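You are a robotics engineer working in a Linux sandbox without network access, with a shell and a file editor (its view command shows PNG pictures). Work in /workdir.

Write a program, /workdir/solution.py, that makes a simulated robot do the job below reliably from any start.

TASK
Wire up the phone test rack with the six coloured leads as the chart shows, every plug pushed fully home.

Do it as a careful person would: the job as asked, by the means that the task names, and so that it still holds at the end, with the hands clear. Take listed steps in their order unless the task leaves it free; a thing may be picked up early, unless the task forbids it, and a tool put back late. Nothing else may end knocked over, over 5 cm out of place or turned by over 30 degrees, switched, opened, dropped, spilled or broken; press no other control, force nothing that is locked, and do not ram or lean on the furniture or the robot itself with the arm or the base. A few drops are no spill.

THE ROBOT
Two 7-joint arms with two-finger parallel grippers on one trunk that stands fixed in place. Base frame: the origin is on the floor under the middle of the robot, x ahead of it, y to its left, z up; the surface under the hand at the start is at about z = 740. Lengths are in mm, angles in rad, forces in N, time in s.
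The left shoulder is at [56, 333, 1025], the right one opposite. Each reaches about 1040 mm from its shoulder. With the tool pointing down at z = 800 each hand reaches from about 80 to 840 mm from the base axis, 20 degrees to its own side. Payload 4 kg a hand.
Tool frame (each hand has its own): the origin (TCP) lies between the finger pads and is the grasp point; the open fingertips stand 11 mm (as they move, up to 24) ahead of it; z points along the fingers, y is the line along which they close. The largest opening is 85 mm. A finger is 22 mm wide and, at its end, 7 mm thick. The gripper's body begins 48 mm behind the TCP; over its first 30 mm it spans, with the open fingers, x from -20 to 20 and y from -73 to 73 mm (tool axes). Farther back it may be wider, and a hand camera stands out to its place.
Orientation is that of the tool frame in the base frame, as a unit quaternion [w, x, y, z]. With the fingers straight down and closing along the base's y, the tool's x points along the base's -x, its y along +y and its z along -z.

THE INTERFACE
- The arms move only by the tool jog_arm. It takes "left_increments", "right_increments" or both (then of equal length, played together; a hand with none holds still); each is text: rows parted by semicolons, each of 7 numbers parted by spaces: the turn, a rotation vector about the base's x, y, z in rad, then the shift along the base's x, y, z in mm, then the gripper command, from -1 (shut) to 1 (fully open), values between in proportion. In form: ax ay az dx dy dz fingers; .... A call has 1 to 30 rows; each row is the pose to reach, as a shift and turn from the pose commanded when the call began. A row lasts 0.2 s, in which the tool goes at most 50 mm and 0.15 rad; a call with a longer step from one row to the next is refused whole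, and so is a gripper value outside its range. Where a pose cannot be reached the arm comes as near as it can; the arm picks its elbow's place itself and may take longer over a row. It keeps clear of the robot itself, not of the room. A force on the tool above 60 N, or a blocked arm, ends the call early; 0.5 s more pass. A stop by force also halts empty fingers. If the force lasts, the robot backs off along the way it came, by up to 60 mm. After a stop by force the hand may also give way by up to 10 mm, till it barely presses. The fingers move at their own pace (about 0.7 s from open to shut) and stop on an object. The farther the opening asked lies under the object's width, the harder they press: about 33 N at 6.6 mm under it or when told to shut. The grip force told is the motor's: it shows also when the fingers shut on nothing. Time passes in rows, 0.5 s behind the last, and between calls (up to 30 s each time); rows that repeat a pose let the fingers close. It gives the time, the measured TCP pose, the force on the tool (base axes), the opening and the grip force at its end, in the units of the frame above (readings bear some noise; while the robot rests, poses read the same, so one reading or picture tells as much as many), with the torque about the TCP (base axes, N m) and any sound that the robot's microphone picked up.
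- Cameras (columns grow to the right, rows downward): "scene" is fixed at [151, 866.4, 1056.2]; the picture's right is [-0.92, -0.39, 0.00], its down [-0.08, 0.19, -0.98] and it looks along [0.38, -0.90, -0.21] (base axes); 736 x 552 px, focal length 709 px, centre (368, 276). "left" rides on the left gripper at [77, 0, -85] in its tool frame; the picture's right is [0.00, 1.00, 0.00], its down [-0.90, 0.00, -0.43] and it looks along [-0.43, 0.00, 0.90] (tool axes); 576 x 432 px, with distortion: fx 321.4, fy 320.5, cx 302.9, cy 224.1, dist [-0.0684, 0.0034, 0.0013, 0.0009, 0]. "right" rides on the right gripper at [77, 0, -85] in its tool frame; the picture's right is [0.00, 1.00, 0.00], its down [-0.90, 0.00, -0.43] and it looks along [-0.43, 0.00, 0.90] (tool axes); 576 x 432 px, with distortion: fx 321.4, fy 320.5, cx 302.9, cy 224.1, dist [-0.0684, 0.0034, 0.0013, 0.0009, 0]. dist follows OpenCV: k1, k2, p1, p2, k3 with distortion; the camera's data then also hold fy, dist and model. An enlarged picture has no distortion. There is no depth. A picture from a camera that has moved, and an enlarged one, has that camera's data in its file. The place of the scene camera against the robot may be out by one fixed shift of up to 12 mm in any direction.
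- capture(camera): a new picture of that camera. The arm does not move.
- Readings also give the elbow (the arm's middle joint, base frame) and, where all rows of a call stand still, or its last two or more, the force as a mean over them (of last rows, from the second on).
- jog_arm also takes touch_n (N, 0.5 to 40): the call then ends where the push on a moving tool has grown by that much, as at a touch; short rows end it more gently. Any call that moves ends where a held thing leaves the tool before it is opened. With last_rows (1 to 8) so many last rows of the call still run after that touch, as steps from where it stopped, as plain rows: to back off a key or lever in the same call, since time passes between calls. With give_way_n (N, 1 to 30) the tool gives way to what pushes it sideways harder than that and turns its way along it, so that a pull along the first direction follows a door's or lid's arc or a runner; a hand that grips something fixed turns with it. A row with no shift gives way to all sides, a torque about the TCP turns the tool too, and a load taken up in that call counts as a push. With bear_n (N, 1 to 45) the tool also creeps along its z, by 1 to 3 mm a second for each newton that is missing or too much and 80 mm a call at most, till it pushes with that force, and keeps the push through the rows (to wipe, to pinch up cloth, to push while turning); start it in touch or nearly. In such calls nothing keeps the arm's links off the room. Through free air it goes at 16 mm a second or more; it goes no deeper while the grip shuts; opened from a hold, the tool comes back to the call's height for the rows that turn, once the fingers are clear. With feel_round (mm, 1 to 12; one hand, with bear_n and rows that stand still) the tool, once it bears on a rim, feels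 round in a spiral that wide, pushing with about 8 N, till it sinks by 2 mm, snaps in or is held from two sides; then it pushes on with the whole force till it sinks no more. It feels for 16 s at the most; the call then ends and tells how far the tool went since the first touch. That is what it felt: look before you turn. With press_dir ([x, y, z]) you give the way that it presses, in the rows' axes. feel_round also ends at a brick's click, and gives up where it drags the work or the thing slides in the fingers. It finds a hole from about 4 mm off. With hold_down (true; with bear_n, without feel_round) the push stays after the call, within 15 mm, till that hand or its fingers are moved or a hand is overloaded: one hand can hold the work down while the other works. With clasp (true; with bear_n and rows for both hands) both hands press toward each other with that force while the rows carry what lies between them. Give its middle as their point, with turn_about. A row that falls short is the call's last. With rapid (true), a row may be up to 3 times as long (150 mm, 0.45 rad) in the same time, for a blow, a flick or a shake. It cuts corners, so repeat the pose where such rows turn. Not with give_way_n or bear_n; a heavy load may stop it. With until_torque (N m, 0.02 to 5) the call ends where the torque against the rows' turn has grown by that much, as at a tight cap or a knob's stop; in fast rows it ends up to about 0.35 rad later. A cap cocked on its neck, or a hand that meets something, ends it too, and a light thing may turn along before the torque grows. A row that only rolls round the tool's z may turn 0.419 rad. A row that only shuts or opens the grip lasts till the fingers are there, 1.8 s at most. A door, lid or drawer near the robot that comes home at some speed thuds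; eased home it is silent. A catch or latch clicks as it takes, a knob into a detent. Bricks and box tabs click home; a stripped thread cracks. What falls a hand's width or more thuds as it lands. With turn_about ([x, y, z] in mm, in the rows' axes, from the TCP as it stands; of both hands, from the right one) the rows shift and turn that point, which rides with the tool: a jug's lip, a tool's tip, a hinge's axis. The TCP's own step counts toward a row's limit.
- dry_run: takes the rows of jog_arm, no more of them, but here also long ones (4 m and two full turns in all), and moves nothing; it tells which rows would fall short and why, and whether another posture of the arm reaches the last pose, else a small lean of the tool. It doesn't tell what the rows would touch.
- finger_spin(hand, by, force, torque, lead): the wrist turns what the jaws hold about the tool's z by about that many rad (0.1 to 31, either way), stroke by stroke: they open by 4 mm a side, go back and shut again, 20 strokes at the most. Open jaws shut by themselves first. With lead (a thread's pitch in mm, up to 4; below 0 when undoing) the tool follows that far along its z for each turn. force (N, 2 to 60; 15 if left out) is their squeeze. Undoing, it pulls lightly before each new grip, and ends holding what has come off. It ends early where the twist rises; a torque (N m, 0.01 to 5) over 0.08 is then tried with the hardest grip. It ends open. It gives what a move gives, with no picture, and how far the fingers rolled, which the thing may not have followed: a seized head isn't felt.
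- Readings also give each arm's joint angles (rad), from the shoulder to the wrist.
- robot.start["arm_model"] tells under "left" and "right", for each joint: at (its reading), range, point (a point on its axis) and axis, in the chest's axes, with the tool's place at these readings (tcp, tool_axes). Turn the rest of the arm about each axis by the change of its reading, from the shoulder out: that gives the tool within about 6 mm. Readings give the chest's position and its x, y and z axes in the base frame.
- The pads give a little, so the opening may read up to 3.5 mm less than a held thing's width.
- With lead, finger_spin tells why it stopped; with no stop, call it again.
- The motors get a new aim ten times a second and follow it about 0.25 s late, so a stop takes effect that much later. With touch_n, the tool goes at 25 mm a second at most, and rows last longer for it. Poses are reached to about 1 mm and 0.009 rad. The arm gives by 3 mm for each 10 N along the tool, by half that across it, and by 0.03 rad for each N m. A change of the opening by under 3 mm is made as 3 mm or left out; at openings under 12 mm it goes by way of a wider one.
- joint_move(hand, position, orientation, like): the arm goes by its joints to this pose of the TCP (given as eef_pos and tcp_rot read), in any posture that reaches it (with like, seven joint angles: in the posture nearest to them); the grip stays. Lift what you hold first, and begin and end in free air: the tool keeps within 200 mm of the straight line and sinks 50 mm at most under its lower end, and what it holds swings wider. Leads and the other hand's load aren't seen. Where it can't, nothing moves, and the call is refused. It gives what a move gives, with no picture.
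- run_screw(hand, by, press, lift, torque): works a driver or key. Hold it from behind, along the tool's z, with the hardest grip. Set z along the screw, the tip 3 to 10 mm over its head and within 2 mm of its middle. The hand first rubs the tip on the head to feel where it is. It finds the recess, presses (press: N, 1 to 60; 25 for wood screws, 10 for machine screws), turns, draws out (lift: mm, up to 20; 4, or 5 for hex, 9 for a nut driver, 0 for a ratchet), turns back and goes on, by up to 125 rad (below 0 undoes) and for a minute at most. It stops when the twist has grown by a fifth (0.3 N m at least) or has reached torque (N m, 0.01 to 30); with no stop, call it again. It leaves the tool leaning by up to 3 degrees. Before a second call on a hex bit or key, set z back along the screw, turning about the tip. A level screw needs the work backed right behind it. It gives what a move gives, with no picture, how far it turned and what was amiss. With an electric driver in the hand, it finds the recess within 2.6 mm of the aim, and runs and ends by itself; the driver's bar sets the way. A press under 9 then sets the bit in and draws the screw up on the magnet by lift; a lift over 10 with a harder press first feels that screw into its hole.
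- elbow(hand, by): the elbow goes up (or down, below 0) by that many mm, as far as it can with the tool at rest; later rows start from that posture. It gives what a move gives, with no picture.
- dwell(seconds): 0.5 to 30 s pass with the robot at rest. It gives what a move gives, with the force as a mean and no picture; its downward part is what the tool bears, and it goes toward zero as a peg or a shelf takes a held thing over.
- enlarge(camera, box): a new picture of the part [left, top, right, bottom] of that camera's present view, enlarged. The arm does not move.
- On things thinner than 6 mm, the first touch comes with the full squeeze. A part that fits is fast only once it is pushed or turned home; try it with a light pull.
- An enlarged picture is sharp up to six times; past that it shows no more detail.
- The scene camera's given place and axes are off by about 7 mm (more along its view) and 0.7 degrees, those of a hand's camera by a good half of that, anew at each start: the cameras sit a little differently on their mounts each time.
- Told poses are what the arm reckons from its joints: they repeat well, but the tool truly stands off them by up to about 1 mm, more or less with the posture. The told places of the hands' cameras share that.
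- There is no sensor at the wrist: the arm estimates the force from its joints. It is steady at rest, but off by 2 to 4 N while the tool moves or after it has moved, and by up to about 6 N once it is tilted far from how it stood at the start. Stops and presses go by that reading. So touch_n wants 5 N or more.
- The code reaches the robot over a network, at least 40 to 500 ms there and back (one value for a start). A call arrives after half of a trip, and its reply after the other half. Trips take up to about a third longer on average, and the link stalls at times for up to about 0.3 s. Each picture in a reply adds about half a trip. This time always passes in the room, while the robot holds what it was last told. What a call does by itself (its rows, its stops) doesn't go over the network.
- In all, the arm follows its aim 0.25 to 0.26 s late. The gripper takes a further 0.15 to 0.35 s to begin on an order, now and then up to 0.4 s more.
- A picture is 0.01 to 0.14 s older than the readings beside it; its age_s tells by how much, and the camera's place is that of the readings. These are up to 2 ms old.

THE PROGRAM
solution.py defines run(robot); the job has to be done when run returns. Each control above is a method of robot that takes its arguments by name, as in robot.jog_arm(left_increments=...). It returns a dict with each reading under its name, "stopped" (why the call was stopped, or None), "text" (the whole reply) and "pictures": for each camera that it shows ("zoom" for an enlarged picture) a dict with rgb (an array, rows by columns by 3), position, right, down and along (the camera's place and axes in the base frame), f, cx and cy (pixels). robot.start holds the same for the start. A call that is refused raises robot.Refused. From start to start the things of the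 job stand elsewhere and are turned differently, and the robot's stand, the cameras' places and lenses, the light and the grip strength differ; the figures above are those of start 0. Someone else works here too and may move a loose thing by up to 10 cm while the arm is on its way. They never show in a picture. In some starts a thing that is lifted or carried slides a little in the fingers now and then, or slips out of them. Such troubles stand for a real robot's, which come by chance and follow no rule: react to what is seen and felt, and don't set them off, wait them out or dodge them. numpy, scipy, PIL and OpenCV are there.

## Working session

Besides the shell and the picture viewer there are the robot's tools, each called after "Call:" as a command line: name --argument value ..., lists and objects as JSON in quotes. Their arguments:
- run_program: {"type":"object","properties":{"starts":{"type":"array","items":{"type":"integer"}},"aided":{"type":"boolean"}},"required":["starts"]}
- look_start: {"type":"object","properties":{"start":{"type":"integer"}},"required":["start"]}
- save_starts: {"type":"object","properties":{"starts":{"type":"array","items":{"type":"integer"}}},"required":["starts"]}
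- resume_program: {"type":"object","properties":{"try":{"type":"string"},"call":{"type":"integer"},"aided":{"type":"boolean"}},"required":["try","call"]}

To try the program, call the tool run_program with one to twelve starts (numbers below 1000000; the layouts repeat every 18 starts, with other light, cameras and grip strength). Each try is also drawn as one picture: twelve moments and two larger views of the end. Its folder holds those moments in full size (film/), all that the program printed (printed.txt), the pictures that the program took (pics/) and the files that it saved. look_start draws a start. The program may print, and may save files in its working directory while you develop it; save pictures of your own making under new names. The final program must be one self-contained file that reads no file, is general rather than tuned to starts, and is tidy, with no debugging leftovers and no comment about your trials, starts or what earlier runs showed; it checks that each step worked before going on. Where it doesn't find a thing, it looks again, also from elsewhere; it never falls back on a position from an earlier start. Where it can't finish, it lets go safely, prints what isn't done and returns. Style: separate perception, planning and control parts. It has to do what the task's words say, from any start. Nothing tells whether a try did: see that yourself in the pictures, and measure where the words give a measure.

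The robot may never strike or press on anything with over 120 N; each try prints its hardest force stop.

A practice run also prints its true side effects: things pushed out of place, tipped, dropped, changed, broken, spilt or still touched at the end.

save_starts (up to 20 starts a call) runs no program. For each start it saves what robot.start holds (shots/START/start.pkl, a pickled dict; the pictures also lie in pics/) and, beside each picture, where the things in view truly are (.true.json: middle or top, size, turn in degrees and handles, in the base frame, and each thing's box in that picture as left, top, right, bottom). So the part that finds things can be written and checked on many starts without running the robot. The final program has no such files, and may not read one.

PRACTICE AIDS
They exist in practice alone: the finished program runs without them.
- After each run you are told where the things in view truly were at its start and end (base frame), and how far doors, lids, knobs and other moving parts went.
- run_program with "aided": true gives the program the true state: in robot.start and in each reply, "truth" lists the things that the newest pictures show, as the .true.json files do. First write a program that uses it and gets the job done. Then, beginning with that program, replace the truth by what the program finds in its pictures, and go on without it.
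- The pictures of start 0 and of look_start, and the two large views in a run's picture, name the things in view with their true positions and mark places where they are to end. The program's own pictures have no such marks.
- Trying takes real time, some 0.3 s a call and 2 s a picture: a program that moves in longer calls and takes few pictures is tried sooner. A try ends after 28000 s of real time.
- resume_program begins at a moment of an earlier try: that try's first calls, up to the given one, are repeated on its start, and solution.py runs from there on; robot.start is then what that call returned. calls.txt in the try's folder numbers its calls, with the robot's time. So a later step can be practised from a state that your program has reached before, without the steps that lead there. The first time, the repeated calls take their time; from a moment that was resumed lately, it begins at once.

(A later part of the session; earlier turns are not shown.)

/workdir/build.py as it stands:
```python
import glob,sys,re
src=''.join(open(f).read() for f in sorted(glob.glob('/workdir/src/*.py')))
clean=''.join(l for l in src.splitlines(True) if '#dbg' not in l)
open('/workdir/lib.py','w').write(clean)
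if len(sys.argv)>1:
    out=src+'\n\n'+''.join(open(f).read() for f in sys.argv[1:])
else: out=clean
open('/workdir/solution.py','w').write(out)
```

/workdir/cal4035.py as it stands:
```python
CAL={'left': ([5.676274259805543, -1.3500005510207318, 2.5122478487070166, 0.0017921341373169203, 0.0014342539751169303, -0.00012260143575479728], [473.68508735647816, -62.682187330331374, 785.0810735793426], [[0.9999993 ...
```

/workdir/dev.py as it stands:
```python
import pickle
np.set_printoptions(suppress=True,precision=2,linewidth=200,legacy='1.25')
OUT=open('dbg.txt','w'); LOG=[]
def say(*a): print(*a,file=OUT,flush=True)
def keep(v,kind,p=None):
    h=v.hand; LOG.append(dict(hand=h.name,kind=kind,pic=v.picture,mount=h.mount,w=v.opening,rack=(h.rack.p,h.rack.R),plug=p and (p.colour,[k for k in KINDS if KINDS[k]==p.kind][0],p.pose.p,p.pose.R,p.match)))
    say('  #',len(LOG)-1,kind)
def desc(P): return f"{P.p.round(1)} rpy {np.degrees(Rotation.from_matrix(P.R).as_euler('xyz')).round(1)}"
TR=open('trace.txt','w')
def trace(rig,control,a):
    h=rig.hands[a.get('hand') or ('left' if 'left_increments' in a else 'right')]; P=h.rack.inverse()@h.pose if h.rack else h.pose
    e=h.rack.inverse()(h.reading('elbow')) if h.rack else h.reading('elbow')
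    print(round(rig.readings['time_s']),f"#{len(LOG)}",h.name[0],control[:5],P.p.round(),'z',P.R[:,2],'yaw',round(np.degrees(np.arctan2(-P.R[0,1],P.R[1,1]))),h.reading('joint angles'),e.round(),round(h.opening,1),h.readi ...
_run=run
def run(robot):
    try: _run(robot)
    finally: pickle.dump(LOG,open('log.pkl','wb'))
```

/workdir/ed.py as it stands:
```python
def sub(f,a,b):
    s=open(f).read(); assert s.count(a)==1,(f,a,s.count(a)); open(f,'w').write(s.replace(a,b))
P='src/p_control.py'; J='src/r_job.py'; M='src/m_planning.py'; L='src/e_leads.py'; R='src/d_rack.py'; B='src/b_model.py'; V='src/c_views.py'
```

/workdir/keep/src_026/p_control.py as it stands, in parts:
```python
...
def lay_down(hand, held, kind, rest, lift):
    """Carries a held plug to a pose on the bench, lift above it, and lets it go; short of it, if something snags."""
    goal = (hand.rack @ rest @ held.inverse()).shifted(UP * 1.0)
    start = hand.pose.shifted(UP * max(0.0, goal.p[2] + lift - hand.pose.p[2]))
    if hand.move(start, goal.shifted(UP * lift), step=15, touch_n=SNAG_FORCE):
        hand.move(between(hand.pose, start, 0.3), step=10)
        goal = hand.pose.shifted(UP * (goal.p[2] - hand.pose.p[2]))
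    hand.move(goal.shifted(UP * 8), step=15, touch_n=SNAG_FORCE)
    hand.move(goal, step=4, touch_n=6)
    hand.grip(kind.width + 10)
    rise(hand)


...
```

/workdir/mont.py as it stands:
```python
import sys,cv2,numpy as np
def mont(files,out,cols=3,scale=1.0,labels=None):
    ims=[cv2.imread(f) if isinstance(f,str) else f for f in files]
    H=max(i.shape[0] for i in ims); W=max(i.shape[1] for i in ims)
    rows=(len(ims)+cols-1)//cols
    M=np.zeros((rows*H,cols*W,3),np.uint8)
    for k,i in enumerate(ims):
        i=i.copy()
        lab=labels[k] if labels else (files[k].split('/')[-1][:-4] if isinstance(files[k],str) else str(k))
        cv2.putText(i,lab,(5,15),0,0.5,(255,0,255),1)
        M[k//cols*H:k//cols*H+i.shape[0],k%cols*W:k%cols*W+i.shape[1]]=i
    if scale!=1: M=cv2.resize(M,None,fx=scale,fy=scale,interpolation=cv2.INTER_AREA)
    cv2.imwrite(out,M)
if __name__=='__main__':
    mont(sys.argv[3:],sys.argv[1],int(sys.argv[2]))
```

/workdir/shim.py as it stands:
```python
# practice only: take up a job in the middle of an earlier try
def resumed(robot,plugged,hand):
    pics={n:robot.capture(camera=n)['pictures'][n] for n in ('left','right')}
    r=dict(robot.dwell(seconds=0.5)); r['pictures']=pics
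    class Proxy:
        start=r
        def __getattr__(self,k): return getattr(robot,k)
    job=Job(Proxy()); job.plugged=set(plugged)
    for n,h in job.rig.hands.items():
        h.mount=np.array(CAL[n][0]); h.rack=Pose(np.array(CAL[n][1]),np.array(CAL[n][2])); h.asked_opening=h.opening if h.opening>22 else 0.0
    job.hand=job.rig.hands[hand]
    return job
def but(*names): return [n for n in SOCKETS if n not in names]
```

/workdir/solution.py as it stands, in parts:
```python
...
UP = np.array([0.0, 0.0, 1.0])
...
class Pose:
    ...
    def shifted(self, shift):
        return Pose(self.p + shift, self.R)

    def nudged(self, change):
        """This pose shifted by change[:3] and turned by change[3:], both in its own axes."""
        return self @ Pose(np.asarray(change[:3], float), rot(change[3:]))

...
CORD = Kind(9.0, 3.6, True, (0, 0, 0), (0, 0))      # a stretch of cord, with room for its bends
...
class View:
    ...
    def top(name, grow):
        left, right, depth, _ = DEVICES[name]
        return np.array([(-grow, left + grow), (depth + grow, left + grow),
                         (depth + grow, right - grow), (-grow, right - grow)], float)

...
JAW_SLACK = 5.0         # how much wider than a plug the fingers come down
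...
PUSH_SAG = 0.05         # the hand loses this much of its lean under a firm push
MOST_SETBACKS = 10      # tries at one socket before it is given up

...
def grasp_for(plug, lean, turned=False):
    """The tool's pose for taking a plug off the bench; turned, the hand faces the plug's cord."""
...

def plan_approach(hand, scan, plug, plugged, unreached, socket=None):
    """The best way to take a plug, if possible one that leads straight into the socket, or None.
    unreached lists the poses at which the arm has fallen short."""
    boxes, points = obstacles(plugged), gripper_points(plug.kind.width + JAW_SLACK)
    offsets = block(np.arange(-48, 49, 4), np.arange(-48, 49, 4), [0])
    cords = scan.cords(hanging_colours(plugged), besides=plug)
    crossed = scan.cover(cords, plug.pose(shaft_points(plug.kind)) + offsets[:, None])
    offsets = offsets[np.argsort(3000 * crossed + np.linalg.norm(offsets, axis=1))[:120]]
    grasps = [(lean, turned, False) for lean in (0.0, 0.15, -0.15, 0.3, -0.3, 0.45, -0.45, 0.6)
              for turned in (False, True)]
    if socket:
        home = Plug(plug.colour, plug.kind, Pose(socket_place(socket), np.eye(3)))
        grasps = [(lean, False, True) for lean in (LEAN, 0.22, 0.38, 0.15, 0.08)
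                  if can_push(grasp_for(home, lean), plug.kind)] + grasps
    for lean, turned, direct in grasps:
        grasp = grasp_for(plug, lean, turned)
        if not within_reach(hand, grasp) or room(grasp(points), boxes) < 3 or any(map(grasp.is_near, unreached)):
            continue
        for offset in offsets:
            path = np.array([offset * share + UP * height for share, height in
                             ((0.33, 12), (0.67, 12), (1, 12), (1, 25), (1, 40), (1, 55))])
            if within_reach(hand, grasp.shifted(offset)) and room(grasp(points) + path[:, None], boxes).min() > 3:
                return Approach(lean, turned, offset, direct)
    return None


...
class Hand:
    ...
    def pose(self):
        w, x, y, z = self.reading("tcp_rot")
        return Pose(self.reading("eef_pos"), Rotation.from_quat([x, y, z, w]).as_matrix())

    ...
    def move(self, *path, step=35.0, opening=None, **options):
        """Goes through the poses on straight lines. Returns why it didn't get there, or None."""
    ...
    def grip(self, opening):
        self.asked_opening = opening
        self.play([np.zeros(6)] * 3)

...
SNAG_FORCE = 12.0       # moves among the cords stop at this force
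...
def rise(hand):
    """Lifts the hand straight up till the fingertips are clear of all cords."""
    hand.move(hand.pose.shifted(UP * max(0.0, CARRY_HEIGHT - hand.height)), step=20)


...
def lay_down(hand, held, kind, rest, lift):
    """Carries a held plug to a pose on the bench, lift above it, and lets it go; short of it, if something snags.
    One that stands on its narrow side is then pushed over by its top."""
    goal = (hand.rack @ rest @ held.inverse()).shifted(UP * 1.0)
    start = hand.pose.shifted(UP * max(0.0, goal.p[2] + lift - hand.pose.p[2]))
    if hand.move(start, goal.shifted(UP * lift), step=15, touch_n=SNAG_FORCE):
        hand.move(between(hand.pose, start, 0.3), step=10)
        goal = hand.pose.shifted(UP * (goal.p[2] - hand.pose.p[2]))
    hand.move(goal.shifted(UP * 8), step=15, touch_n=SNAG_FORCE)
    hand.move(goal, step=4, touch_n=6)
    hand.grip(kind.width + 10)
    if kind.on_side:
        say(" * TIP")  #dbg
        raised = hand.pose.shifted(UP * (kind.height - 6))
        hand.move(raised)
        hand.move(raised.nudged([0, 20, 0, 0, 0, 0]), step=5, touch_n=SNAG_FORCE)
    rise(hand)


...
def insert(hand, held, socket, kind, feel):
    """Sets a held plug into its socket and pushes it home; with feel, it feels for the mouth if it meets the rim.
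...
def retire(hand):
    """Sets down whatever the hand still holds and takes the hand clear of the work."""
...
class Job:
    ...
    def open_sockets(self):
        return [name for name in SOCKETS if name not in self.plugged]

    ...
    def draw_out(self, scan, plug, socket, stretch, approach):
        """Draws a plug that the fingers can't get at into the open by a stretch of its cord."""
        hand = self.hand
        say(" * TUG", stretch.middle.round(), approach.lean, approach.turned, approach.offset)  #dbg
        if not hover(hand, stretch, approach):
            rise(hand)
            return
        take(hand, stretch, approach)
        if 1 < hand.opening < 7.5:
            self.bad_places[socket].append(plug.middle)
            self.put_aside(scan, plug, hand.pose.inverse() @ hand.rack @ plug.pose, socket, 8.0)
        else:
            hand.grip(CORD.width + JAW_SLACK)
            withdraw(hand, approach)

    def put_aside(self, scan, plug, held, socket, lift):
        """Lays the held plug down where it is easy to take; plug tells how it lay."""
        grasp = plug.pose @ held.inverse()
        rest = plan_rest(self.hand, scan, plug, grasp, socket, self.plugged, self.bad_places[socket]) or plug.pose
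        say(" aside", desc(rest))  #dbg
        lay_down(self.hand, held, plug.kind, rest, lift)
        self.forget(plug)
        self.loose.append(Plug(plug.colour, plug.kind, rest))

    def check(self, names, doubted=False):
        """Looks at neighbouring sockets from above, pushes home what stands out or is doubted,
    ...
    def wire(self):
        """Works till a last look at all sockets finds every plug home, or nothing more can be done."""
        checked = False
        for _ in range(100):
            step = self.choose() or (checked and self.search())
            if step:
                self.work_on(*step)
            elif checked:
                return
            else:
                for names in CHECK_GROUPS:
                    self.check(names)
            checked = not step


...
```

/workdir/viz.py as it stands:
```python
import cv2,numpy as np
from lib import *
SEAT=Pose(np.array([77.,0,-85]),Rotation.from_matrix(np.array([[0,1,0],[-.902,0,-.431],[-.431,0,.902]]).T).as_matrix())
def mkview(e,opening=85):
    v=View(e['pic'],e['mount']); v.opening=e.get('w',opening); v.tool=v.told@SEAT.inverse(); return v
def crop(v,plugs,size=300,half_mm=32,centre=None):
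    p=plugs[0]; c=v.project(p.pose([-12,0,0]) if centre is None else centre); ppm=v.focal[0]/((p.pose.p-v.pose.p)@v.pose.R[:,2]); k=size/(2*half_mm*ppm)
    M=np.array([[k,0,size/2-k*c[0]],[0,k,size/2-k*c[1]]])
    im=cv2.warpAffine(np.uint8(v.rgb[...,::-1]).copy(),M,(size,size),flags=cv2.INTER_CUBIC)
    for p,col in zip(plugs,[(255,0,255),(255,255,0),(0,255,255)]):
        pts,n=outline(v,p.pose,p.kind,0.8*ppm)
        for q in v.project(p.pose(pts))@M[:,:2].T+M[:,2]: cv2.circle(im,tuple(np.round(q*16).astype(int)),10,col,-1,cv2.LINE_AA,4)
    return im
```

Call:
run_program --starts '[184,185,187,191]'

```text
start 184: the program ran to its end; ended at 1410 s after 852 calls; force stops 0; side effects: none; picture: runs/039_start184/film.png
truly, at the start (base frame, mm): black lead middle [418.0, 217.0, 742.0]; black barrel plug middle [522.0, 249.0, 745.0], turned -86.0 degrees; black barrel plug middle [526.0, 197.0, 745.0], turned -86.0 degrees; blue lead middle [372.0, 154.0, 742.0]; blue slim plug middle [480.0, 161.0, 744.0], turned -101.0 degrees; blue wide plug middle [471.0, 109.0, 744.0], turned -101.0 degrees; red lead middle [401.0, -73.0, 742.0]; red slim plug middle [488.0, -15.0, 744.0], turned -65.0 degrees; red wide plug middle [510.0, -55.0, 744.0], turned -69.0 degrees; white lead middle [438.0, -168.0, 742.0]; white wide plug middle [538.0, -129.0, 744.0], turned -80.0 degrees; white slim plug middle [547.0, -179.0, 744.0], turned -84.0 degrees; yellow lead middle [439.0, -289.0, 742.0]; yellow wide plug middle [541.0, -251.0, 744.0], turned -83.0 degrees; yellow slim plug middle [546.0, -303.0, 744.0], turned -83.0 degrees; green lead middle [375.0, -429.0, 742.0]
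truly, at the end (base frame, mm): black lead middle [488.0, 153.0, 761.0]; black barrel plug middle [562.0, 282.0, 785.0], turned -89.0 degrees; black barrel plug middle [562.0, 26.0, 785.0], turned -91.0 degrees; blue lead middle [468.0, 121.0, 752.0]; blue slim plug middle [561.0, 192.0, 785.0], turned -90.0 degrees; blue wide plug middle [505.0, -11.0, 745.0], turned -126.0 degrees; red lead middle [467.0, 17.0, 761.0]; red slim plug middle [560.0, 102.0, 786.0], turned -89.0 degrees; red wide plug middle [562.0, -65.0, 785.0], turned -90.0 degrees; white lead middle [459.0, -142.0, 764.0]; white wide plug middle [562.0, -110.0, 785.0], turned -90.0 degrees; white slim plug middle [561.0, -171.0, 785.0], turned -90.0 degrees; yellow lead middle [459.0, -250.0, 764.0]; yellow wide plug middle [562.0, -217.0, 785.0], turned -90.0 degrees; yellow slim plug middle [561.0, -280.0, 785.0], turned -90.0 degrees; green lead middle [459.0, -370.0, 764.0]
Not done: blue lead in hub 1

start 185: the program ran to its end; ended at 1157 s after 716 calls; force stops 0; side effects: none; picture: runs/039_start185/film.png
truly, at the start (base frame, mm): black lead middle [416.0, 88.0, 742.0]; black barrel plug middle [495.0, 163.0, 745.0], turned -60.0 degrees; black barrel plug middle [521.0, 118.0, 745.0], turned -60.0 degrees; blue lead middle [472.0, -21.0, 744.0]; blue slim plug middle [552.0, 50.0, 744.0], turned -64.0 degrees; blue wide plug middle [578.0, 5.0, 745.0], turned -62.0 degrees; red lead middle [482.0, -26.0, 743.0]; red slim plug middle [586.0, -54.0, 744.0], turned -119.0 degrees; red wide plug middle [562.0, -100.0, 744.0], turned -118.0 degrees; white lead middle [446.0, -158.0, 742.0]; white wide plug middle [554.0, -149.0, 744.0], turned -99.0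 degrees; white slim plug middle [545.0, -200.0, 744.0], turned -99.0 degrees; yellow lead middle [471.0, -237.0, 742.0]; yellow wide plug middle [579.0, -253.0, 744.0], turned -112.0 degrees; yellow slim plug middle [558.0, -301.0, 744.0], turned -112.0 degrees; green lead middle [383.0, -398.0, 742.0]
truly, at the end (base frame, mm): black lead middle [532.0, 104.0, 768.0]; black barrel plug middle [612.0, 232.0, 785.0], turned -89.0 degrees; black barrel plug middle [612.0, -24.0, 785.0], turned -90.0 degrees; blue lead middle [523.0, 36.0, 762.0]; blue slim plug middle [611.0, 142.0, 785.0], turned -90.0 degrees; blue wide plug middle [612.0, -70.0, 785.0], turned -90.0 degrees; red lead middle [516.0, -31.0, 763.0]; red slim plug middle [611.0, 52.0, 785.0], turned -90.0 degrees; red wide plug middle [612.0, -115.0, 785.0], turned -90.0 degrees; white lead middle [509.0, -189.0, 764.0]; white wide plug middle [612.0, -160.0, 785.0], turned -90.0 degrees; white slim plug middle [611.0, -221.0, 785.0], turned -90.0 degrees; yellow lead middle [509.0, -300.0, 764.0]; yellow wide plug middle [612.0, -267.0, 785.0], turned -90.0 degrees; yellow slim plug middle [611.0, -330.0, 785.0], turned -90.0 degrees; green lead middle [509.0, -419.0, 764.0]
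All twelve plugs are home.

start 187: the program ran to its end; ended at 1200 s after 715 calls; force stops 0; side effects: none; picture: runs/039_start187/film.png
truly, at the start (base frame, mm): black lead middle [377.0, 314.0, 742.0]; black barrel plug middle [466.0, 378.0, 745.0], turned -68.0 degrees; black barrel plug middle [485.0, 330.0, 745.0], turned -68.0 degrees; blue lead middle [402.0, 224.0, 742.0]; blue slim plug middle [506.0, 200.0, 744.0], turned -117.0 degrees; blue wide plug middle [484.0, 153.0, 744.0], turned -117.0 degrees; red lead middle [365.0, 93.0, 742.0]; red slim plug middle [473.0, 94.0, 744.0], turned -103.0 degrees; red wide plug middle [462.0, 43.0, 744.0], turned -103.0 degrees; white lead middle [432.0, -8.0, 742.0]; white wide plug middle [529.0, 41.0, 744.0], turned -77.0 degrees; white slim plug middle [540.0, -10.0, 744.0], turned -77.0 degrees; yellow lead middle [336.0, -127.0, 742.0]; yellow wide plug middle [435.0, -81.0, 744.0], turned -79.0 degrees; yellow slim plug middle [444.0, -133.0, 744.0], turned -79.0 degrees; green lead middle [350.0, -325.0, 742.0]
truly, at the end (base frame, mm): black lead middle [482.0, 254.0, 767.0]; black barrel plug middle [562.0, 382.0, 785.0], turned -89.0 degrees; black barrel plug middle [562.0, 126.0, 785.0], turned -91.0 degrees; blue lead middle [472.0, 183.0, 762.0]; blue slim plug middle [560.0, 291.0, 785.0], turned -85.0 degrees; blue wide plug middle [562.0, 80.0, 785.0], turned -90.0 degrees; red lead middle [466.0, 121.0, 763.0]; red slim plug middle [561.0, 202.0, 785.0], turned -90.0 degrees; red wide plug middle [562.0, 35.0, 785.0], turned -90.0 degrees; white lead middle [459.0, -42.0, 764.0]; white wide plug middle [562.0, -10.0, 785.0], turned -90.0 degrees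; white slim plug middle [561.0, -71.0, 785.0], turned -90.0 degrees; yellow lead middle [459.0, -150.0, 764.0]; yellow wide plug middle [562.0, -117.0, 785.0], turned -90.0 degrees; yellow slim plug middle [561.0, -180.0, 785.0], turned -90.0 degrees; green lead middle [459.0, -269.0, 764.0]
All twelve plugs are home.

start 191: the program ran to its end; ended at 1249 s after 822 calls; force stops 0; side effects: none; picture: runs/039_start191/film.png
truly, at the start (base frame, mm): black lead middle [315.0, 205.0, 742.0]; black barrel plug middle [423.0, 218.0, 745.0], turned -97.0 degrees; black barrel plug middle [417.0, 167.0, 745.0], turned -97.0 degrees; blue lead middle [411.0, 155.0, 743.0]; blue slim plug middle [519.0, 151.0, 744.0], turned -107.0 degrees; blue wide plug middle [505.0, 101.0, 744.0], turned -107.0 degrees; red lead middle [439.0, 39.0, 744.0]; red slim plug middle [547.0, 60.0, 744.0], turned -93.0 degrees; red wide plug middle [541.0, 9.0, 744.0], turned -92.0 degrees; white lead middle [367.0, -10.0, 743.0]; white wide plug middle [467.0, -49.0, 744.0], turned -123.0 degrees; white slim plug middle [438.0, -91.0, 744.0], turned -126.0 degrees; yellow lead middle [357.0, -195.0, 742.0]; yellow wide plug middle [466.0, -189.0, 744.0], turned -100.0 degrees; yellow slim plug middle [455.0, -239.0, 744.0], turned -100.0 degrees; green lead middle [425.0, -372.0, 742.0]
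truly, at the end (base frame, mm): black lead middle [482.0, 203.0, 768.0]; black barrel plug middle [562.0, 332.0, 785.0], turned -90.0 degrees; black barrel plug middle [562.0, 76.0, 785.0], turned -91.0 degrees; blue lead middle [473.0, 137.0, 763.0]; blue slim plug middle [561.0, 242.0, 785.0], turned -90.0 degrees; blue wide plug middle [562.0, 30.0, 785.0], turned -91.0 degrees; red lead middle [466.0, 71.0, 764.0]; red slim plug middle [561.0, 152.0, 785.0], turned -90.0 degrees; red wide plug middle [562.0, -15.0, 785.0], turned -90.0 degrees; white lead middle [460.0, -78.0, 763.0]; white wide plug middle [562.0, -60.0, 785.0], turned -90.0 degrees; white slim plug middle [561.0, -121.0, 785.0], turned -90.0 degrees; yellow lead middle [459.0, -200.0, 764.0]; yellow wide plug middle [562.0, -167.0, 785.0], turned -90.0 degrees; yellow slim plug middle [561.0, -230.0, 785.0], turned -90.0 degrees; green lead middle [459.0, -319.0, 764.0]
All twelve plugs are home.
```

```bash
cd /workdir && python brief.py 039_start184 | cut -c1-250 | tail -26; for d in 185 187 191; do python brief.py 039_start$d | grep -E "==|TIP|MISSED|UNREACH|!|TUG|NOAPP" | cut -c1-250; done
```

```text
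green jig audio 1.0 [-104. -276. -40.6] [-0. -0.3 39.1] 490.0 r | n38:1.0 t9.0/0.05 h0.78 NOSOCK e7.9 SNAP@21(0.8) s40
yellow jig USB 1.0 [ -21.2 -216. -40.8] [ 0.1 -0.1 -0.8] 530.7 r | n41:0.98 t12.5/-0.12 h0.93 e1.7 SNAP@25(0.5) s43
yellow meter out 1.0 [ -25. -148.2 -40.3] [ 0. -0.7 5.1] 568.2 r | n44:0.98 t16.0/-0.33 h0.98 e4.1 SNAP@17(0.3) s46
red red phone 0.96 [-74. 53.9 -40.8] [ 1. 0. 25.5] 605.2 l | n47:0.99 t12.5/-0.32 * ROLLDROP -32 -0.5 None !thud None s48 s49 s50
blue hub 1 1.0 [-90.1 164.9 -40.4] [ 0.1 -0.2 -34. ] 640.8 l | lean0.0 off[12, 12] INDIRECT n51:0.94 t16.0/2.96 ASIDE [-59. 199.4 -40.4] rpy [0. 0. 0.] s52
blue blue phone 0.97 [-30.4 241. -40.8] [ -0.8 -0. -24.6] 666.2 l | n53:1.0 t12.5/-0.32 * ROLLDROP -33 -0.64 None !thud None s54 s55 s56
white meter in 0.91 [ -25.4 -107.6 -41. ] [-0.1 0. 1.4] 706.7 r | n57:1.0 t12.5/-0.72 h0.6 e1.6 SNAP@25(-0.4) s59
white hub 3 0.9 [-25.8 -34. -40.6] [-0. -0.1 6.9] 744.5 r | off[-12, 12] n60:1.0 t16.0/0.57 h0.59 e-0.8 SNAP@25(-0.3) s62
red hub 2 1.0 [-47.1 3.8 -40.4] [ 0.1 -0.1 -33. ] 783.1 r | n63:1.0 t16.0/-0.13 * ROLLDROP -59 0.57 None !thud None s64
red hub 2 1.0 [-42.7 5.8 -40.5] [ 0.1 -0. -30. ] 813.0 r | n65:1.0 t16.0/0.07 * ROLLDROP -50 0.69 None !thud None s66
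red hub 2 1.0 [-38.3 15.2 -40.5] [ -0.4 0.1 -26.5] 843.5 r | n67:1.0 t16.0/-0.73 h0.97 e-0.1 SNAP@25(-0.2) s69
blue hub 1 1.0 [-55.4 192.4 -40.4] [ 0. -0. -20.1] 884.6 l | n70:1.0 t16.0/-0.22 * ROLLDROP -33 -0.59 None s71 s72
red red phone 1.0 [-31.5 170.5 -40.8] [-0.1 -0.1 35.2] 918.1 l | n73:0.61 t12.5/-0.32 * ROLLDROP -59 -0.49 None !thud None s74 s75
red red phone 0.84 [-39.7 137.2 -40.9] [0. 0. 5.3] 952.3 l | n76:0.24 s77
blue hub 1 0.98 [-137.4 29.5 -40.3] [ 0.3 0. -101.9] 963.6 r | n78:0.49 t16.0/-0.33 * ROLLDROP -26 0.58 None s79
blue blue phone 0.75 [ 2.2 257.8 -40.8] [ 1.1 -0. 27.2] 1000.9 l |NOAPPROACH * TUG [-30. 241. -43.] 0.15 False [0. 0. 0.] t5.8/-0.34 ASIDE [-59. 189.4 -40.8] rpy [0. 0. 0.] s80 * MISSED hub 1 0 0 s81 * MISSED hub 1 0 -80 s82 * MISSED hub 1 0 80 s83 *
blue blue phone 1.0 [-49.9 197.9 -40.8] [ 0. -0.1 6.6] 1084.8 l | n97:0.9 t12.5/-0.22 h0.92 e3.7 SNAP@21(2.2) s99
red red phone 0.73 [-58.7 140.9 -40.8] [-0. 0. 24.6] 1121.5 l | off[20, 12] * TUG [-108. 114. -43.] 0.0 False [-4. -4. 0.] t1.6/-0.46 ASIDE [-136. 121.9 -40.8] rpy [0. 0. 0.] s100 * MISSED red phone 0 0 s101 * MISSED red phone 0 -80 s102 * MISSED red
blue hub 1 0.61 [-15.9 64. -40.4] [ -0.3 -0.1 -54.5] 1164.4 r |NOAPPROACH * TUG [-38. 93. -43.] 0.3 False [ 0. 40. 0.] t0.0/-0.75 s106
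red red phone 1.0 [-146.1 140. -40.8] [ 0. 0. 44.8] 1193.7 l | n107:0.54 t12.5/0.18 h0.56 e1.4 SNAP@38(2.1) s109
blue hub 1 0.68 [-28.4 56.7 -40.4] [ -0.5 0.1 -37.4] 1241.9 r |NOAPPROACH * TUG [-56. 80. -43.] 0.6 False [-12. -8. 0.] t0.0/1.32 s110
blue hub 1 0.99 [-20.1 54.8 -40.6] [ 1.2 -0.1 -35.2] 1265.9 r |NOAPPROACH * TUG [-50. 76. -43.] 0.6 False [-12. -8. 0.] t0.0/-1.08 s111
blue hub 1 0.97 [ -9.8 64.6 -40.5] [ 1.5 -0.1 -29.6] 1288.8 r |NOAPPROACH * TUG [-42. 83. -43.] 0.6 False [-32. 0. 0.] t0.0/1.42 s112
blue hub 1 0.99 [-11. 56.9 -40.6] [ 2.2 -0.1 -38.7] 1313.0 r |NOAPPROACH * TUG [-47. 87. -43.] 0.45 False [-20. 4. 0.] t0.0/1.54 s113
blue hub 1 0.94 [-11.2 52.8 -40.5] [ 1.8 -0. -43.6] 1337.2 r |NOAPPROACH * TUG [-49. 94. -43.] 0.45 False [-16. 0. 0.] t0.0/1.24 s114
blue hub 1 0.97 [-11. 53.1 -40.5] [ 1.7 -0. -43.6] 1362.0 r |NOAPPROACH * TUG [-49. 94. -43.] 0.45 False [-16. 0. 0.] t1.9/-0.96 ASIDE [-59. 54.4 -40.4] rpy [0. 0. 0.] . . . . [119 hub 1 0.05 2.8] . [121 hub 3 0.55 -0.5] . . . [125 jig audio 0.99 0.9
== 039_start185
yellow jig USB 1.0 [ -53.5 -192.2 -40.9] [ 0. -0.1 -22.4] 167.1 r | n11:1.0 t12.5/0.04 * ROLLDROP -58 0.58 None !thud None s12
white hub 3 0.85 [-57.1 -38. -40.5] [ 0.1 -0.2 -9.6] 197.0 r | n13:1.0 t16.0/0.24 * ROLLDROP -58 0.49 None !thud None s14 s15
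yellow meter out 1.0 [ -32. -142. -40.4] [-0.1 0.1 -3.7] 228.8 r | n16:1.0 t16.0/-0.66 * ROLLDROP -38 0.53 None !thud None s17
red hub 2 1.0 [-50.8 7.1 -40.4] [ -0.1 -0.6 -28.6] 258.8 r | n18:1.0 t16.0/0.14 * ROLLDROP -38 0.66 None !thud None s19
yellow jig USB 1.0 [ -39. -228.3 -40.8] [ 0. -0.1 -14. ] 290.2 r | n20:1.0 t12.5/0.44 * ROLLDROP -23 0.59 None !thud None s21
yellow meter out 1.0 [ -26.5 -148.3 -40.3] [ 0. -0.6 7.5] 319.6 r | n22:0.98 t16.0/-0.06 * ROLLDROP -42 0.64 None !thud None s23
white hub 3 0.94 [-59.2 -49.3 -40.6] [ 0. -0.2 -19.8] 349.8 r | n24:1.0 t16.0/-0.06 * ROLLDROP -52 0.53 None !thud None s25
red hub 2 0.98 [-30.4 2.2 -40.5] [ 0.1 -0.1 -18.7] 423.5 r | n29:1.0 t16.0/0.34 * ROLLDROP -39 0.53 None !thud None s30
white meter in 0.89 [-65.3 -89.3 -41. ] [ 0. -0.2 -9.4] 526.6 r | n37:1.0 t12.5/-0.56 * ROLLDROP -37 0.48 None !thud None s38 s39
white meter in 0.89 [ -33. -101.8 -41. ] [-0.1 -0.1 12.2] 558.3 r | n40:1.0 t12.5/0.04 * ROLLDROP -32 0.5 None !thud None s41
blue blue phone 1.0 [-59.7 167.2 -40.8] [-0.1 -0.1 14.6] 686.7 l | n49:0.99 t12.5/0.74 * ROLLDROP -59 -0.57 None !thud None s50
blue hub 1 0.94 [-40.3 136.8 -40.4] [ 0.4 0.2 14.1] 797.4 l | off[0, 16] n58:0.98 t16.0/1.33 * ROLLDROP -50 -0.69 None !thud None s59 s60
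red red phone 0.94 [ -1.4 123.7 -40.8] [ 0. 0.2 13. ] 830.2 l |NOAPPROACH * TUG [-37. 116. -43.] 0.0 False [-4. -8. 0.] t6.1/0.49 ASIDE [-59. 135. -40.8] rpy [0. 0. 0.] s61
red red phone 1.0 [-64.2 146.4 -40.9] [ 0.5 -0.1 33. ] 886.7 l | n64:1.0 t12.5/0.74 * ROLLDROP -33 -0.59 None !thud None s65
blue hub 1 1.0 [-57. 23. -40.4] [ 0.3 -0.5 -26.7] 919.9 r | n66:1.0 t16.0/-0.06 * ROLLDROP -59 0.49 None !thud None s67
blue blue phone 1.0 [-54.2 248.3 -40.9] [ 0.2 0. 41.4] 951.5 l | n68:0.6 t12.5/0.84 * ROLLDROP -26 -0.58 None !thud None s69
== 039_start187
yellow jig USB 1.0 [-116.9 -167.7 -40.9] [-0. -0.2 11.1] 167.4 r | n11:0.99 t12.5/1. !None  the arm was blocked (upper arm on something  * ROLLDROP -58 0.58 stopped in row 11 (right hand): the arm was blocked (upper arm on something outside); the com
yellow meter out 1.0 [-125.9 -111.2 -40.5] [-0. -0.1 41.1] 200.9 r | n14:0.98 t16.0/-0.71 * ROLLDROP -58 0.49 None !thud None s15 s16
white meter in 0.9 [-21.4 -43.7 -40.9] [-1.4 0. 13.4] 235.8 r | n17:1.0 t12.5/0.2 * ROLLDROP -38 0.53 None !thud None s18 s19
white hub 3 0.93 [-31.9 8.1 -40.4] [-0.2 0.3 14.9] 272.7 l | n20:1.0 t16.0/0.6 * ROLLDROP -38 -0.66 None !thud None s21
yellow jig USB 1.0 [ -56.3 -195.4 -40.9] [-0.1 -0.1 5.1] 307.4 r | n22:0.99 t12.5/-0.1 !None  the arm was blocked (upper arm on something  * ROLLDROP -23 0.59 stopped in row 9 (right hand): the arm was blocked (upper arm on something outside); the co
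blue blue phone 0.94 [-56.1 157.1 -40.9] [ -0.2 0. -26.8] 343.2 l | n25:1.0 t12.5/0.21 * ROLLDROP -42 -0.64 None !thud None s26
white meter in 0.92 [ -21.2 -119.6 -41. ] [ -0.3 -0. -10.7] 377.3 r | n27:1.0 t12.5/-0.3 * ROLLDROP -52 0.53 None !thud None s28 s29
white hub 3 0.89 [-21.4 -47.7 -40.6] [ 0. 0. -0.4] 418.4 r | n30:1.0 t16.0/0.79 * ROLLDROP -39 0.53 None !thud None s31
red red phone 0.97 [-88.1 54.4 -40.9] [ 0. -0.1 -13.4] 533.7 l | n38:1.0 t12.5/-0.49 * ROLLDROP -37 -0.48 None !thud None s39 s40
blue hub 1 0.94 [-79.7 110.3 -40.4] [ 0. -0. -33.3] 567.1 l | n41:1.0 t16.0/-0.2 * ROLLDROP -32 -0.5 None !thud None s42
red red phone 0.96 [-26.1 153.7 -40.8] [ 0.1 -0.1 -2.2] 598.6 l | n43:0.99 t12.5/-0.39 * ROLLDROP -33 -0.64 None !thud None s44
blue hub 1 0.99 [-18.5 27.4 -40.5] [ 0.8 -0.2 -33.5] 630.3 l | lean0.38 n45:1.0 t16.0/0.21 * ROLLDROP -59 -0.57 None !thud None s46 s47
blue blue phone 0.97 [-34.2 256.6 -40.8] [-0.1 -0.1 42.9] 711.9 l | n51:0.99 t12.5/-0.39 * ROLLDROP -50 -0.69 None !thud None s52
yellow meter out 0.99 [ -52. -140.2 -40.5] [-0. -0.1 23.2] 786.5 r | n56:0.98 t16.0/-0.21 * ROLLDROP -33 0.59 None !thud None s57 s58
red hub 2 0.99 [-99.8 -1.3 -40.4] [ 0. -0.1 -47. ] 889.2 l | n64:1.0 t16.0/0.2 * ROLLDROP -59 -0.49 None !thud None s65
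red hub 2 0.99 [-47.1 -22.3 -40.5] [ 0.8 -0.1 -37.6] 1005.0 l | n73:1.0 t16.0/0.5 * ROLLDROP -26 -0.58 None !thud None s74 s75
== 039_start191
yellow jig USB 1.0 [-105.3 -228.3 -40.9] [ 0. -0.1 -10.5] 150.3 r | n11:1.0 t12.2/-0.64 * ROLLDROP -58 0.58 None !thud None s12
yellow meter out 1.0 [ -94.1 -174.9 -40.4] [-0. -0.1 0.9] 178.2 r | n13:1.0 t15.8/0.15 * ROLLDROP -58 0.49 None !thud None s14
white meter in 1.0 [-124.4 -85.4 -41. ] [ -0. -0.1 -35.8] 205.7 r | n15:1.0 t12.2/0.46 * ROLLDROP -38 0.53 None !thud None s16 s17
white hub 3 1.0 [-65.6 -40. -40.5] [ -0.3 -0.7 -22.6] 237.9 r | n18:1.0 t15.8/0.15 * ROLLDROP -38 0.66 None !thud None s19
yellow jig USB 0.99 [ -61.3 -208.3 -40.8] [ 0. -0.1 -2. ] 266.9 r | n20:1.0 t12.2/-0.34 !None  the arm was blocked (upper arm on something  * ROLLDROP -23 0.59 stopped in row 9 (right hand): the arm was blocked (upper arm on something outside); the c
yellow meter out 1.0 [ -46.9 -142.9 -40.4] [-0. -0.1 18.8] 294.8 r | n22:0.99 t15.8/-0.55 * ROLLDROP -42 0.64 None !thud None s23
blue blue phone 1.0 [-42.9 160.7 -40.8] [ 0. -0.1 -16.7] 325.8 l | n24:1.0 t12.2/0.31 * ROLLDROP -52 -0.53 None !thud None s25
white hub 3 1.0 [-21.7 -43.4 -40.6] [ -0.2 -0.3 -18.6] 356.7 r | n26:1.0 t15.8/-0.25 * ROLLDROP -39 0.53 None !thud None s27 s28
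red red phone 1.0 [-18.6 74.7 -40.9] [-0. -0. 12.6] 391.4 l | n29:1.0 t12.2/0.31 * ROLLDROP -37 -0.48 None !thud None s30 s31
red red phone 1.0 [-28.9 154.6 -40.8] [-0.2 -0.2 25.4] 422.6 l | n32:0.92 t12.2/0.21 * ROLLDROP -32 -0.5 None !thud None s33
white meter in 0.93 [ -43.4 -106.5 -41. ] [ -0.2 -0. -30.5] 523.4 r | n41:1.0 t12.2/-0.14 * ROLLDROP -33 0.64 None !thud None s42 s43
blue blue phone 1.0 [-34.4 239.3 -40.8] [ 0. -0.1 0.7] 558.1 l | n44:1.0 t12.2/0.11 * ROLLDROP -59 -0.57 None !thud None s45 s46 s47
red hub 2 0.93 [ -9.7 22.1 -40.5] [-1. 0.1 28.2] 661.6 r |NOAPPROACH * TUG [-42. 5. -43.] 0.15 False [0. 0. 0.] t5.8/-0.76 ASIDE [-59. 16.4 -40.4] rpy [0. 0. 0.] s54
red hub 2 0.99 [-60.3 15.7 -40.4] [ 0.6 -0.1 16.3] 685.0 r | n55:1.0 t15.8/0.35 * ROLLDROP -50 0.69 None !thud None s56
red hub 2 1.0 [-42.6 -7.8 -40.5] [ 0.4 -0. -4.7] 712.6 r | n57:1.0 t15.8/-0.55 * ROLLDROP -33 0.59 None !thud None s58
blue hub 1 1.0 [-60.8 21.8 -40.4] [ 0.4 -0.7 -46.5] 833.9 l | n68:1.0 t15.8/0.5 * ROLLDROP -26 -0.58 None !thud None s69
blue blue phone 1.0 [-60.6 255. -40.8] [ 0. -0.1 49.5] 1102.6 l | * TUG [-84. 227. -43.] 0.0 False [0. 0. 0.] t6.1/0.16 ASIDE [-59. 224.9 -40.8] rpy [0. 0. 0.] s93 s94
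red hub 2 1.0 [-80.4 -41.9 -40.5] [ 0.2 -0. -36.8] 1168.4 r | off[-4, -8] * TUG [-110. -20. -43.] 0.0 False [-4. -8. 0.] t5.8/-0.39 ASIDE [-108. -34.7 -40.4] rpy [0. 0. 0.] s99 s100
```

```bash
cd /workdir && cat pick.py; python pick.py 039_start184:79,105,109,110,111,114
```

```text
import pickle,sys
from viz import *
from mont import mont
ims=[];labs=[]
for a in sys.argv[1:]:
    d,idx=a.split(':'); log=pickle.load(open(f'runs/{d}/log.pkl','rb'))
    for i in map(int,idx.split(',')):
        e=log[i]; v=mkview(e)
        if e.get('plug'):
            c,k,p,R,m=e['plug']; ims.append(crop(v,[Plug(c,KINDS[k],Pose(p,R))],400,34)); labs.append(f"{d[-3:]} {i} {e['kind']} {m:.2f}")
        else: ims.append(cv2.resize(np.uint8(v.rgb[...,::-1]),(533,400),interpolation=cv2.INTER_AREA)); labs.append(f"{d[-3:]} {i} {e['kind']}")
mont(ims,'v/a.png',3 if max(i.shape[1] for i in ims)>400 else 4,1,labs)
```

View /workdir/v/a.png

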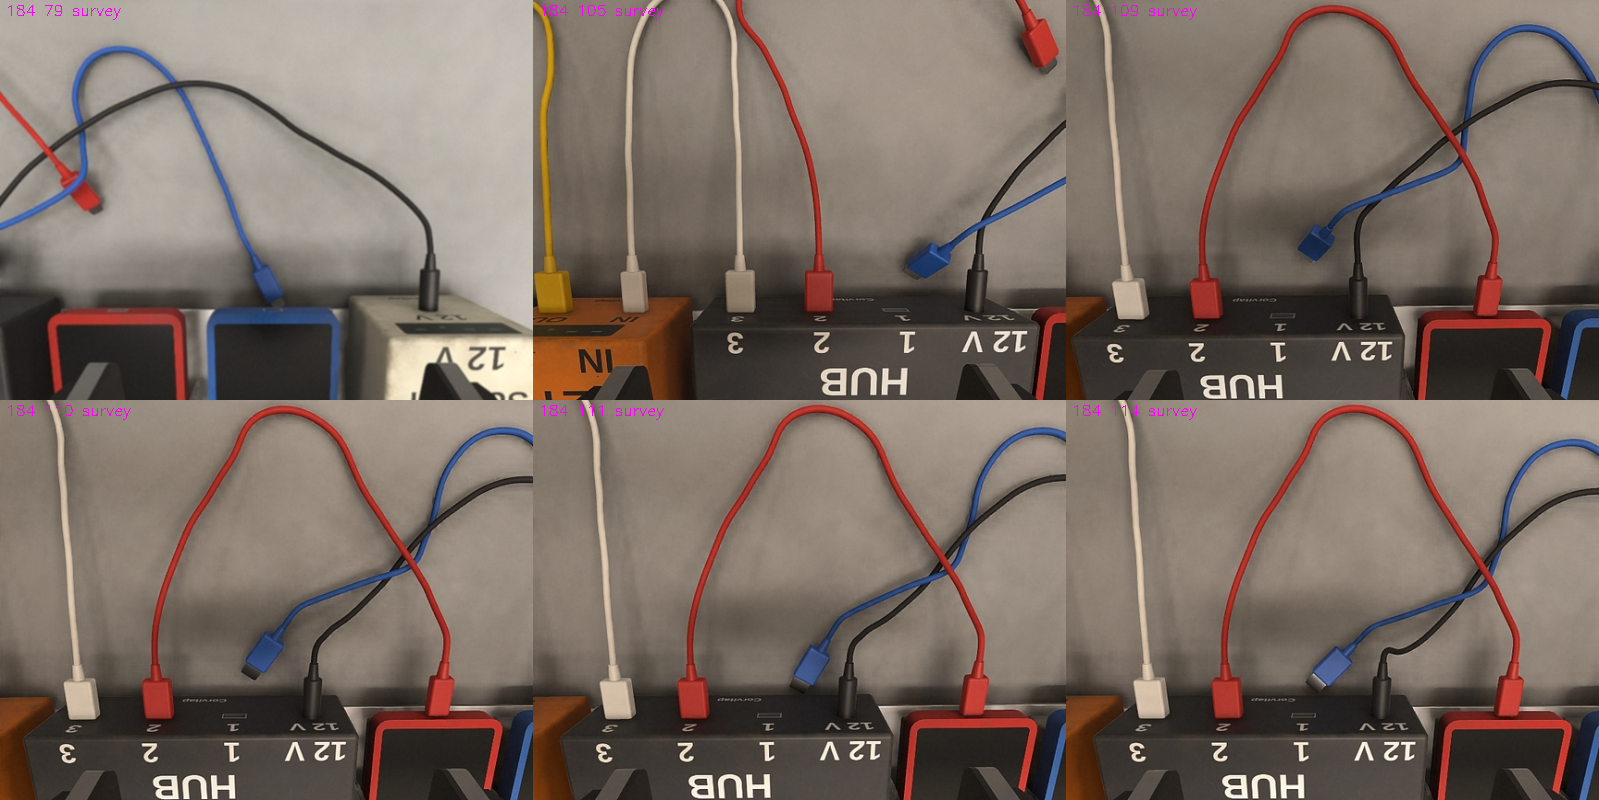

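```bash
cd /workdir && python - <<'E'
import cv2,glob
from mont import mont
fs=sorted(glob.glob('runs/026_start5044/pics/*_zoom.png')); fs=[f for f in fs if 404<=int(f.split('/')[-1][:3])<=456]
print([f[-12:-9] for f in fs])
mont([cv2.resize(cv2.imread(f),(400,300),interpolation=cv2.INTER_AREA) for f in fs],'v/a.png',4,1,[f[-12:-9] for f in fs])
E
sed -n 405,430p runs/026_start5044/calls.txt | cut -c1-120
```

```text
['405', '407', '423', '425', '428', '438', '450', '452', '455']
405 615.9 s enlarge
406 617.8 s jog_arm
407 621.0 s jog_arm
408 621.1 s enlarge
409 622.9 s jog_arm
410 623.0 s enlarge
411 624.8 s jog_arm
412 624.9 s enlarge
413 626.7 s jog_arm
414 626.8 s enlarge
415 629.7 s jog_arm
416 629.8 s enlarge
417 633.3 s jog_arm
418 635.7 s jog_arm
419 635.8 s enlarge
420 638.5 s jog_arm
421 640.5 s jog_arm
422 640.6 s enlarge
423 643.0 s jog_arm
424 644.5 s jog_arm
425 644.6 s enlarge
426 646.4 s jog_arm
427 647.8 s jog_arm
428 647.9 s enlarge
429 649.5 s jog_arm
430 651.0 s jog_arm
```

View /workdir/v/a.png

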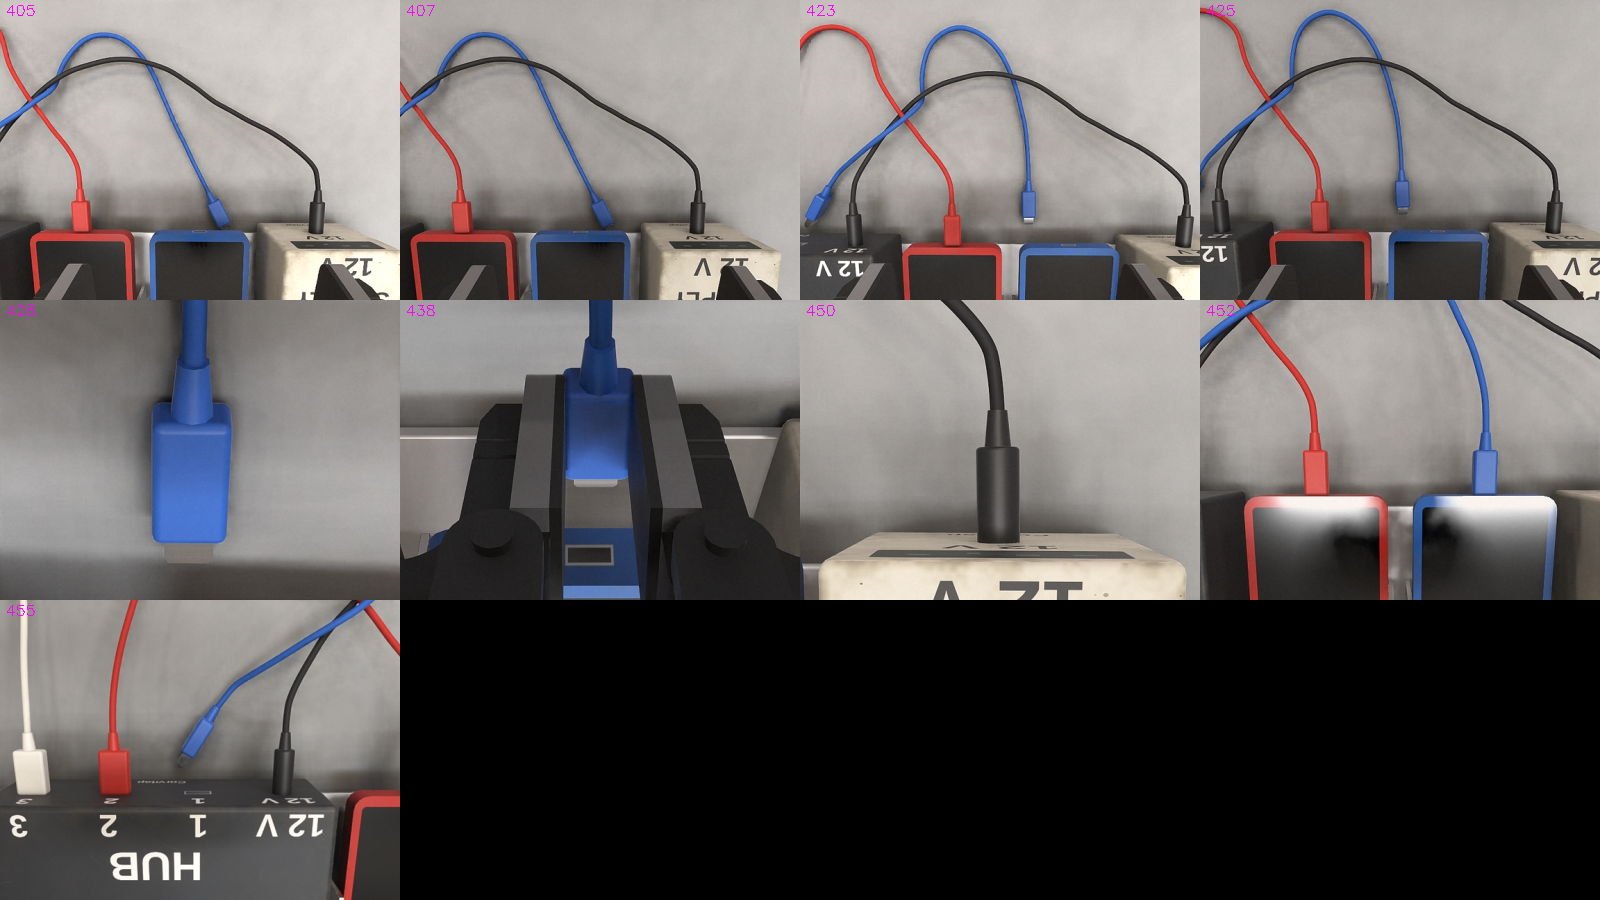

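```bash
cd /workdir && cat > /tmp/e3.py <<'E'
import sys; sys.path.insert(0,'/workdir')
from ed import *
sub(P,'''    """Carries a held plug to a pose on the bench, lift above it, and lets it go; short of it, if something snags.
    One that stands on its narrow side is then pushed over by its top."""
''','''    """Carries a held plug to a pose on the bench, lift above it, and lets it go; short of it, if something snags."""
''')
sub(P,'''    if kind.on_side:
        say(" * TIP")  #dbg
        raised = hand.pose.shifted(UP * (kind.height - 6))
        hand.move(raised)
        hand.move(raised.nudged([0, 20, 0, 0, 0, 0]), step=5, touch_n=SNAG_FORCE)
    rise(hand)
''','''

def topple(hand, kind, side):
    """Pushes a plug that stands on its narrow side between the open fingers over by its top."""
    say(" * TIP")  #dbg
    raised = hand.pose.shifted(UP * (kind.height - 6))
    hand.move(raised)
    hand.move(raised.nudged([0, side * 20, 0, 0, 0, 0]), step=5, touch_n=SNAG_FORCE)
''')
sub(J,'''        lay_down(self.hand, held, plug.kind, rest, lift)
''','''        lay_down(self.hand, held, plug.kind, rest, lift)
        if plug.kind.on_side:
            topple(self.hand, plug.kind, (-1) ** self.setbacks[socket])
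        rise(self.hand)
''')
for f in (P,M,J):
    s=open(f).read(); open(f,'w').write(s.replace('unreached','failed'))
sub(P,"self.failed = []      # grasps (rack frame) above which the arm fell short","self.failed = []      # grasps (rack frame) that the arm fell short of, or that caught nothing")
sub(M,"    failed lists the poses at which the arm has fallen short.\"\"\"\n","    It keeps away from the grasps that have failed.\"\"\"\n")
sub(J,'''        else:
            hand.grip(CORD.width + JAW_SLACK)
''','''        else:
            hand.failed.append(grasp_for(stretch, approach.lean, approach.turned))
            hand.grip(CORD.width + JAW_SLACK)
''')
sub(M,"MOST_SETBACKS = 10 ","MOST_SETBACKS = 15 ")
sub(J,"for _ in range(100):","for _ in range(120):")
E
python /tmp/e3.py; grep -n "failed" src/*.py; python build.py; awk 'length>120' solution.py
cat > ex3.py <<'E'
def _run(robot):
    job=resumed(robot,but('blue phone'),'left')
    job.wire()
    for h in job.rig.hands.values(): retire(h)
    print(job.open_sockets())
E
python build.py dev.py cal4035.py shim.py ex3.py; grep -n "enlarge" runs/026_start8071/calls.txt | sed -n 40,75p | tr '\n' ';'
```

```text
src/m_planning.py:104:def plan_approach(hand, scan, plug, plugged, failed, socket=None):
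src/m_planning.py:106:    It keeps away from the grasps that have failed."""
src/m_planning.py:120:        if not within_reach(hand, grasp) or room(grasp(points), boxes) < 3 or any(map(grasp.is_near, failed)):
src/m_planning.py:130:def plan_tug(hand, scan, plug, plugged, failed):
src/m_planning.py:139:            approach = plan_approach(hand, scan, stretch, plugged, failed)
src/p_control.py:31:        self.failed = []      # grasps (rack frame) that the arm fell short of, or that caught nothing
src/p_control.py:220:    hand.failed.append(grasp)
src/r_job.py:141:        approach = plan_approach(hand, scan, plug, self.plugged, hand.failed, None if too_soon else socket)
src/r_job.py:144:        tug = plan_tug(hand, scan, plug, self.plugged, hand.failed) if stuck else None
src/r_job.py:215:            hand.failed.append(grasp_for(stretch, approach.lean, approach.turned))
239:239 410.4 s enlarge;251:251 428.4 s enlarge;254:254 433.7 s enlarge;264:264 451.2 s enlarge;277:277 470.9 s enlarge;280:280 475.5 s enlarge;290:290 494.1 s enlarge;301:301 511.3 s enlarge;304:304 516.4 s enlarge;314:314 534.7 s enlarge;325:325 551.1 s enlarge;327:327 553.3 s enlarge;329:329 555.7 s enlarge;332:332 561.4 s enlarge;334:334 563.6 s enlarge;336:336 565.8 s enlarge;339:339 570.8 s enlarge;341:341 573.2 s enlarge;343:343 575.5 s enlarge;345:345 577.9 s enlarge;347:347 580.3 s enlarge;349:349 582.7 s enlarge;351:351 585.0 s enlarge;353:353 587.2 s enlarge;355:355 589.3 s enlarge;357:357 591.6 s enlarge;359:359 593.8 s enlarge;361:361 596.0 s enlarge;363:363 598.2 s enlarge;365:365 600.5 s enlarge;367:367 602.6 s enlarge;369:369 604.9 s enlarge;371:371 607.1 s enlarge;373:373 609.4 s enlarge;375:375 611.6 s enlarge;377:377 614.0 s enlarge;
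```

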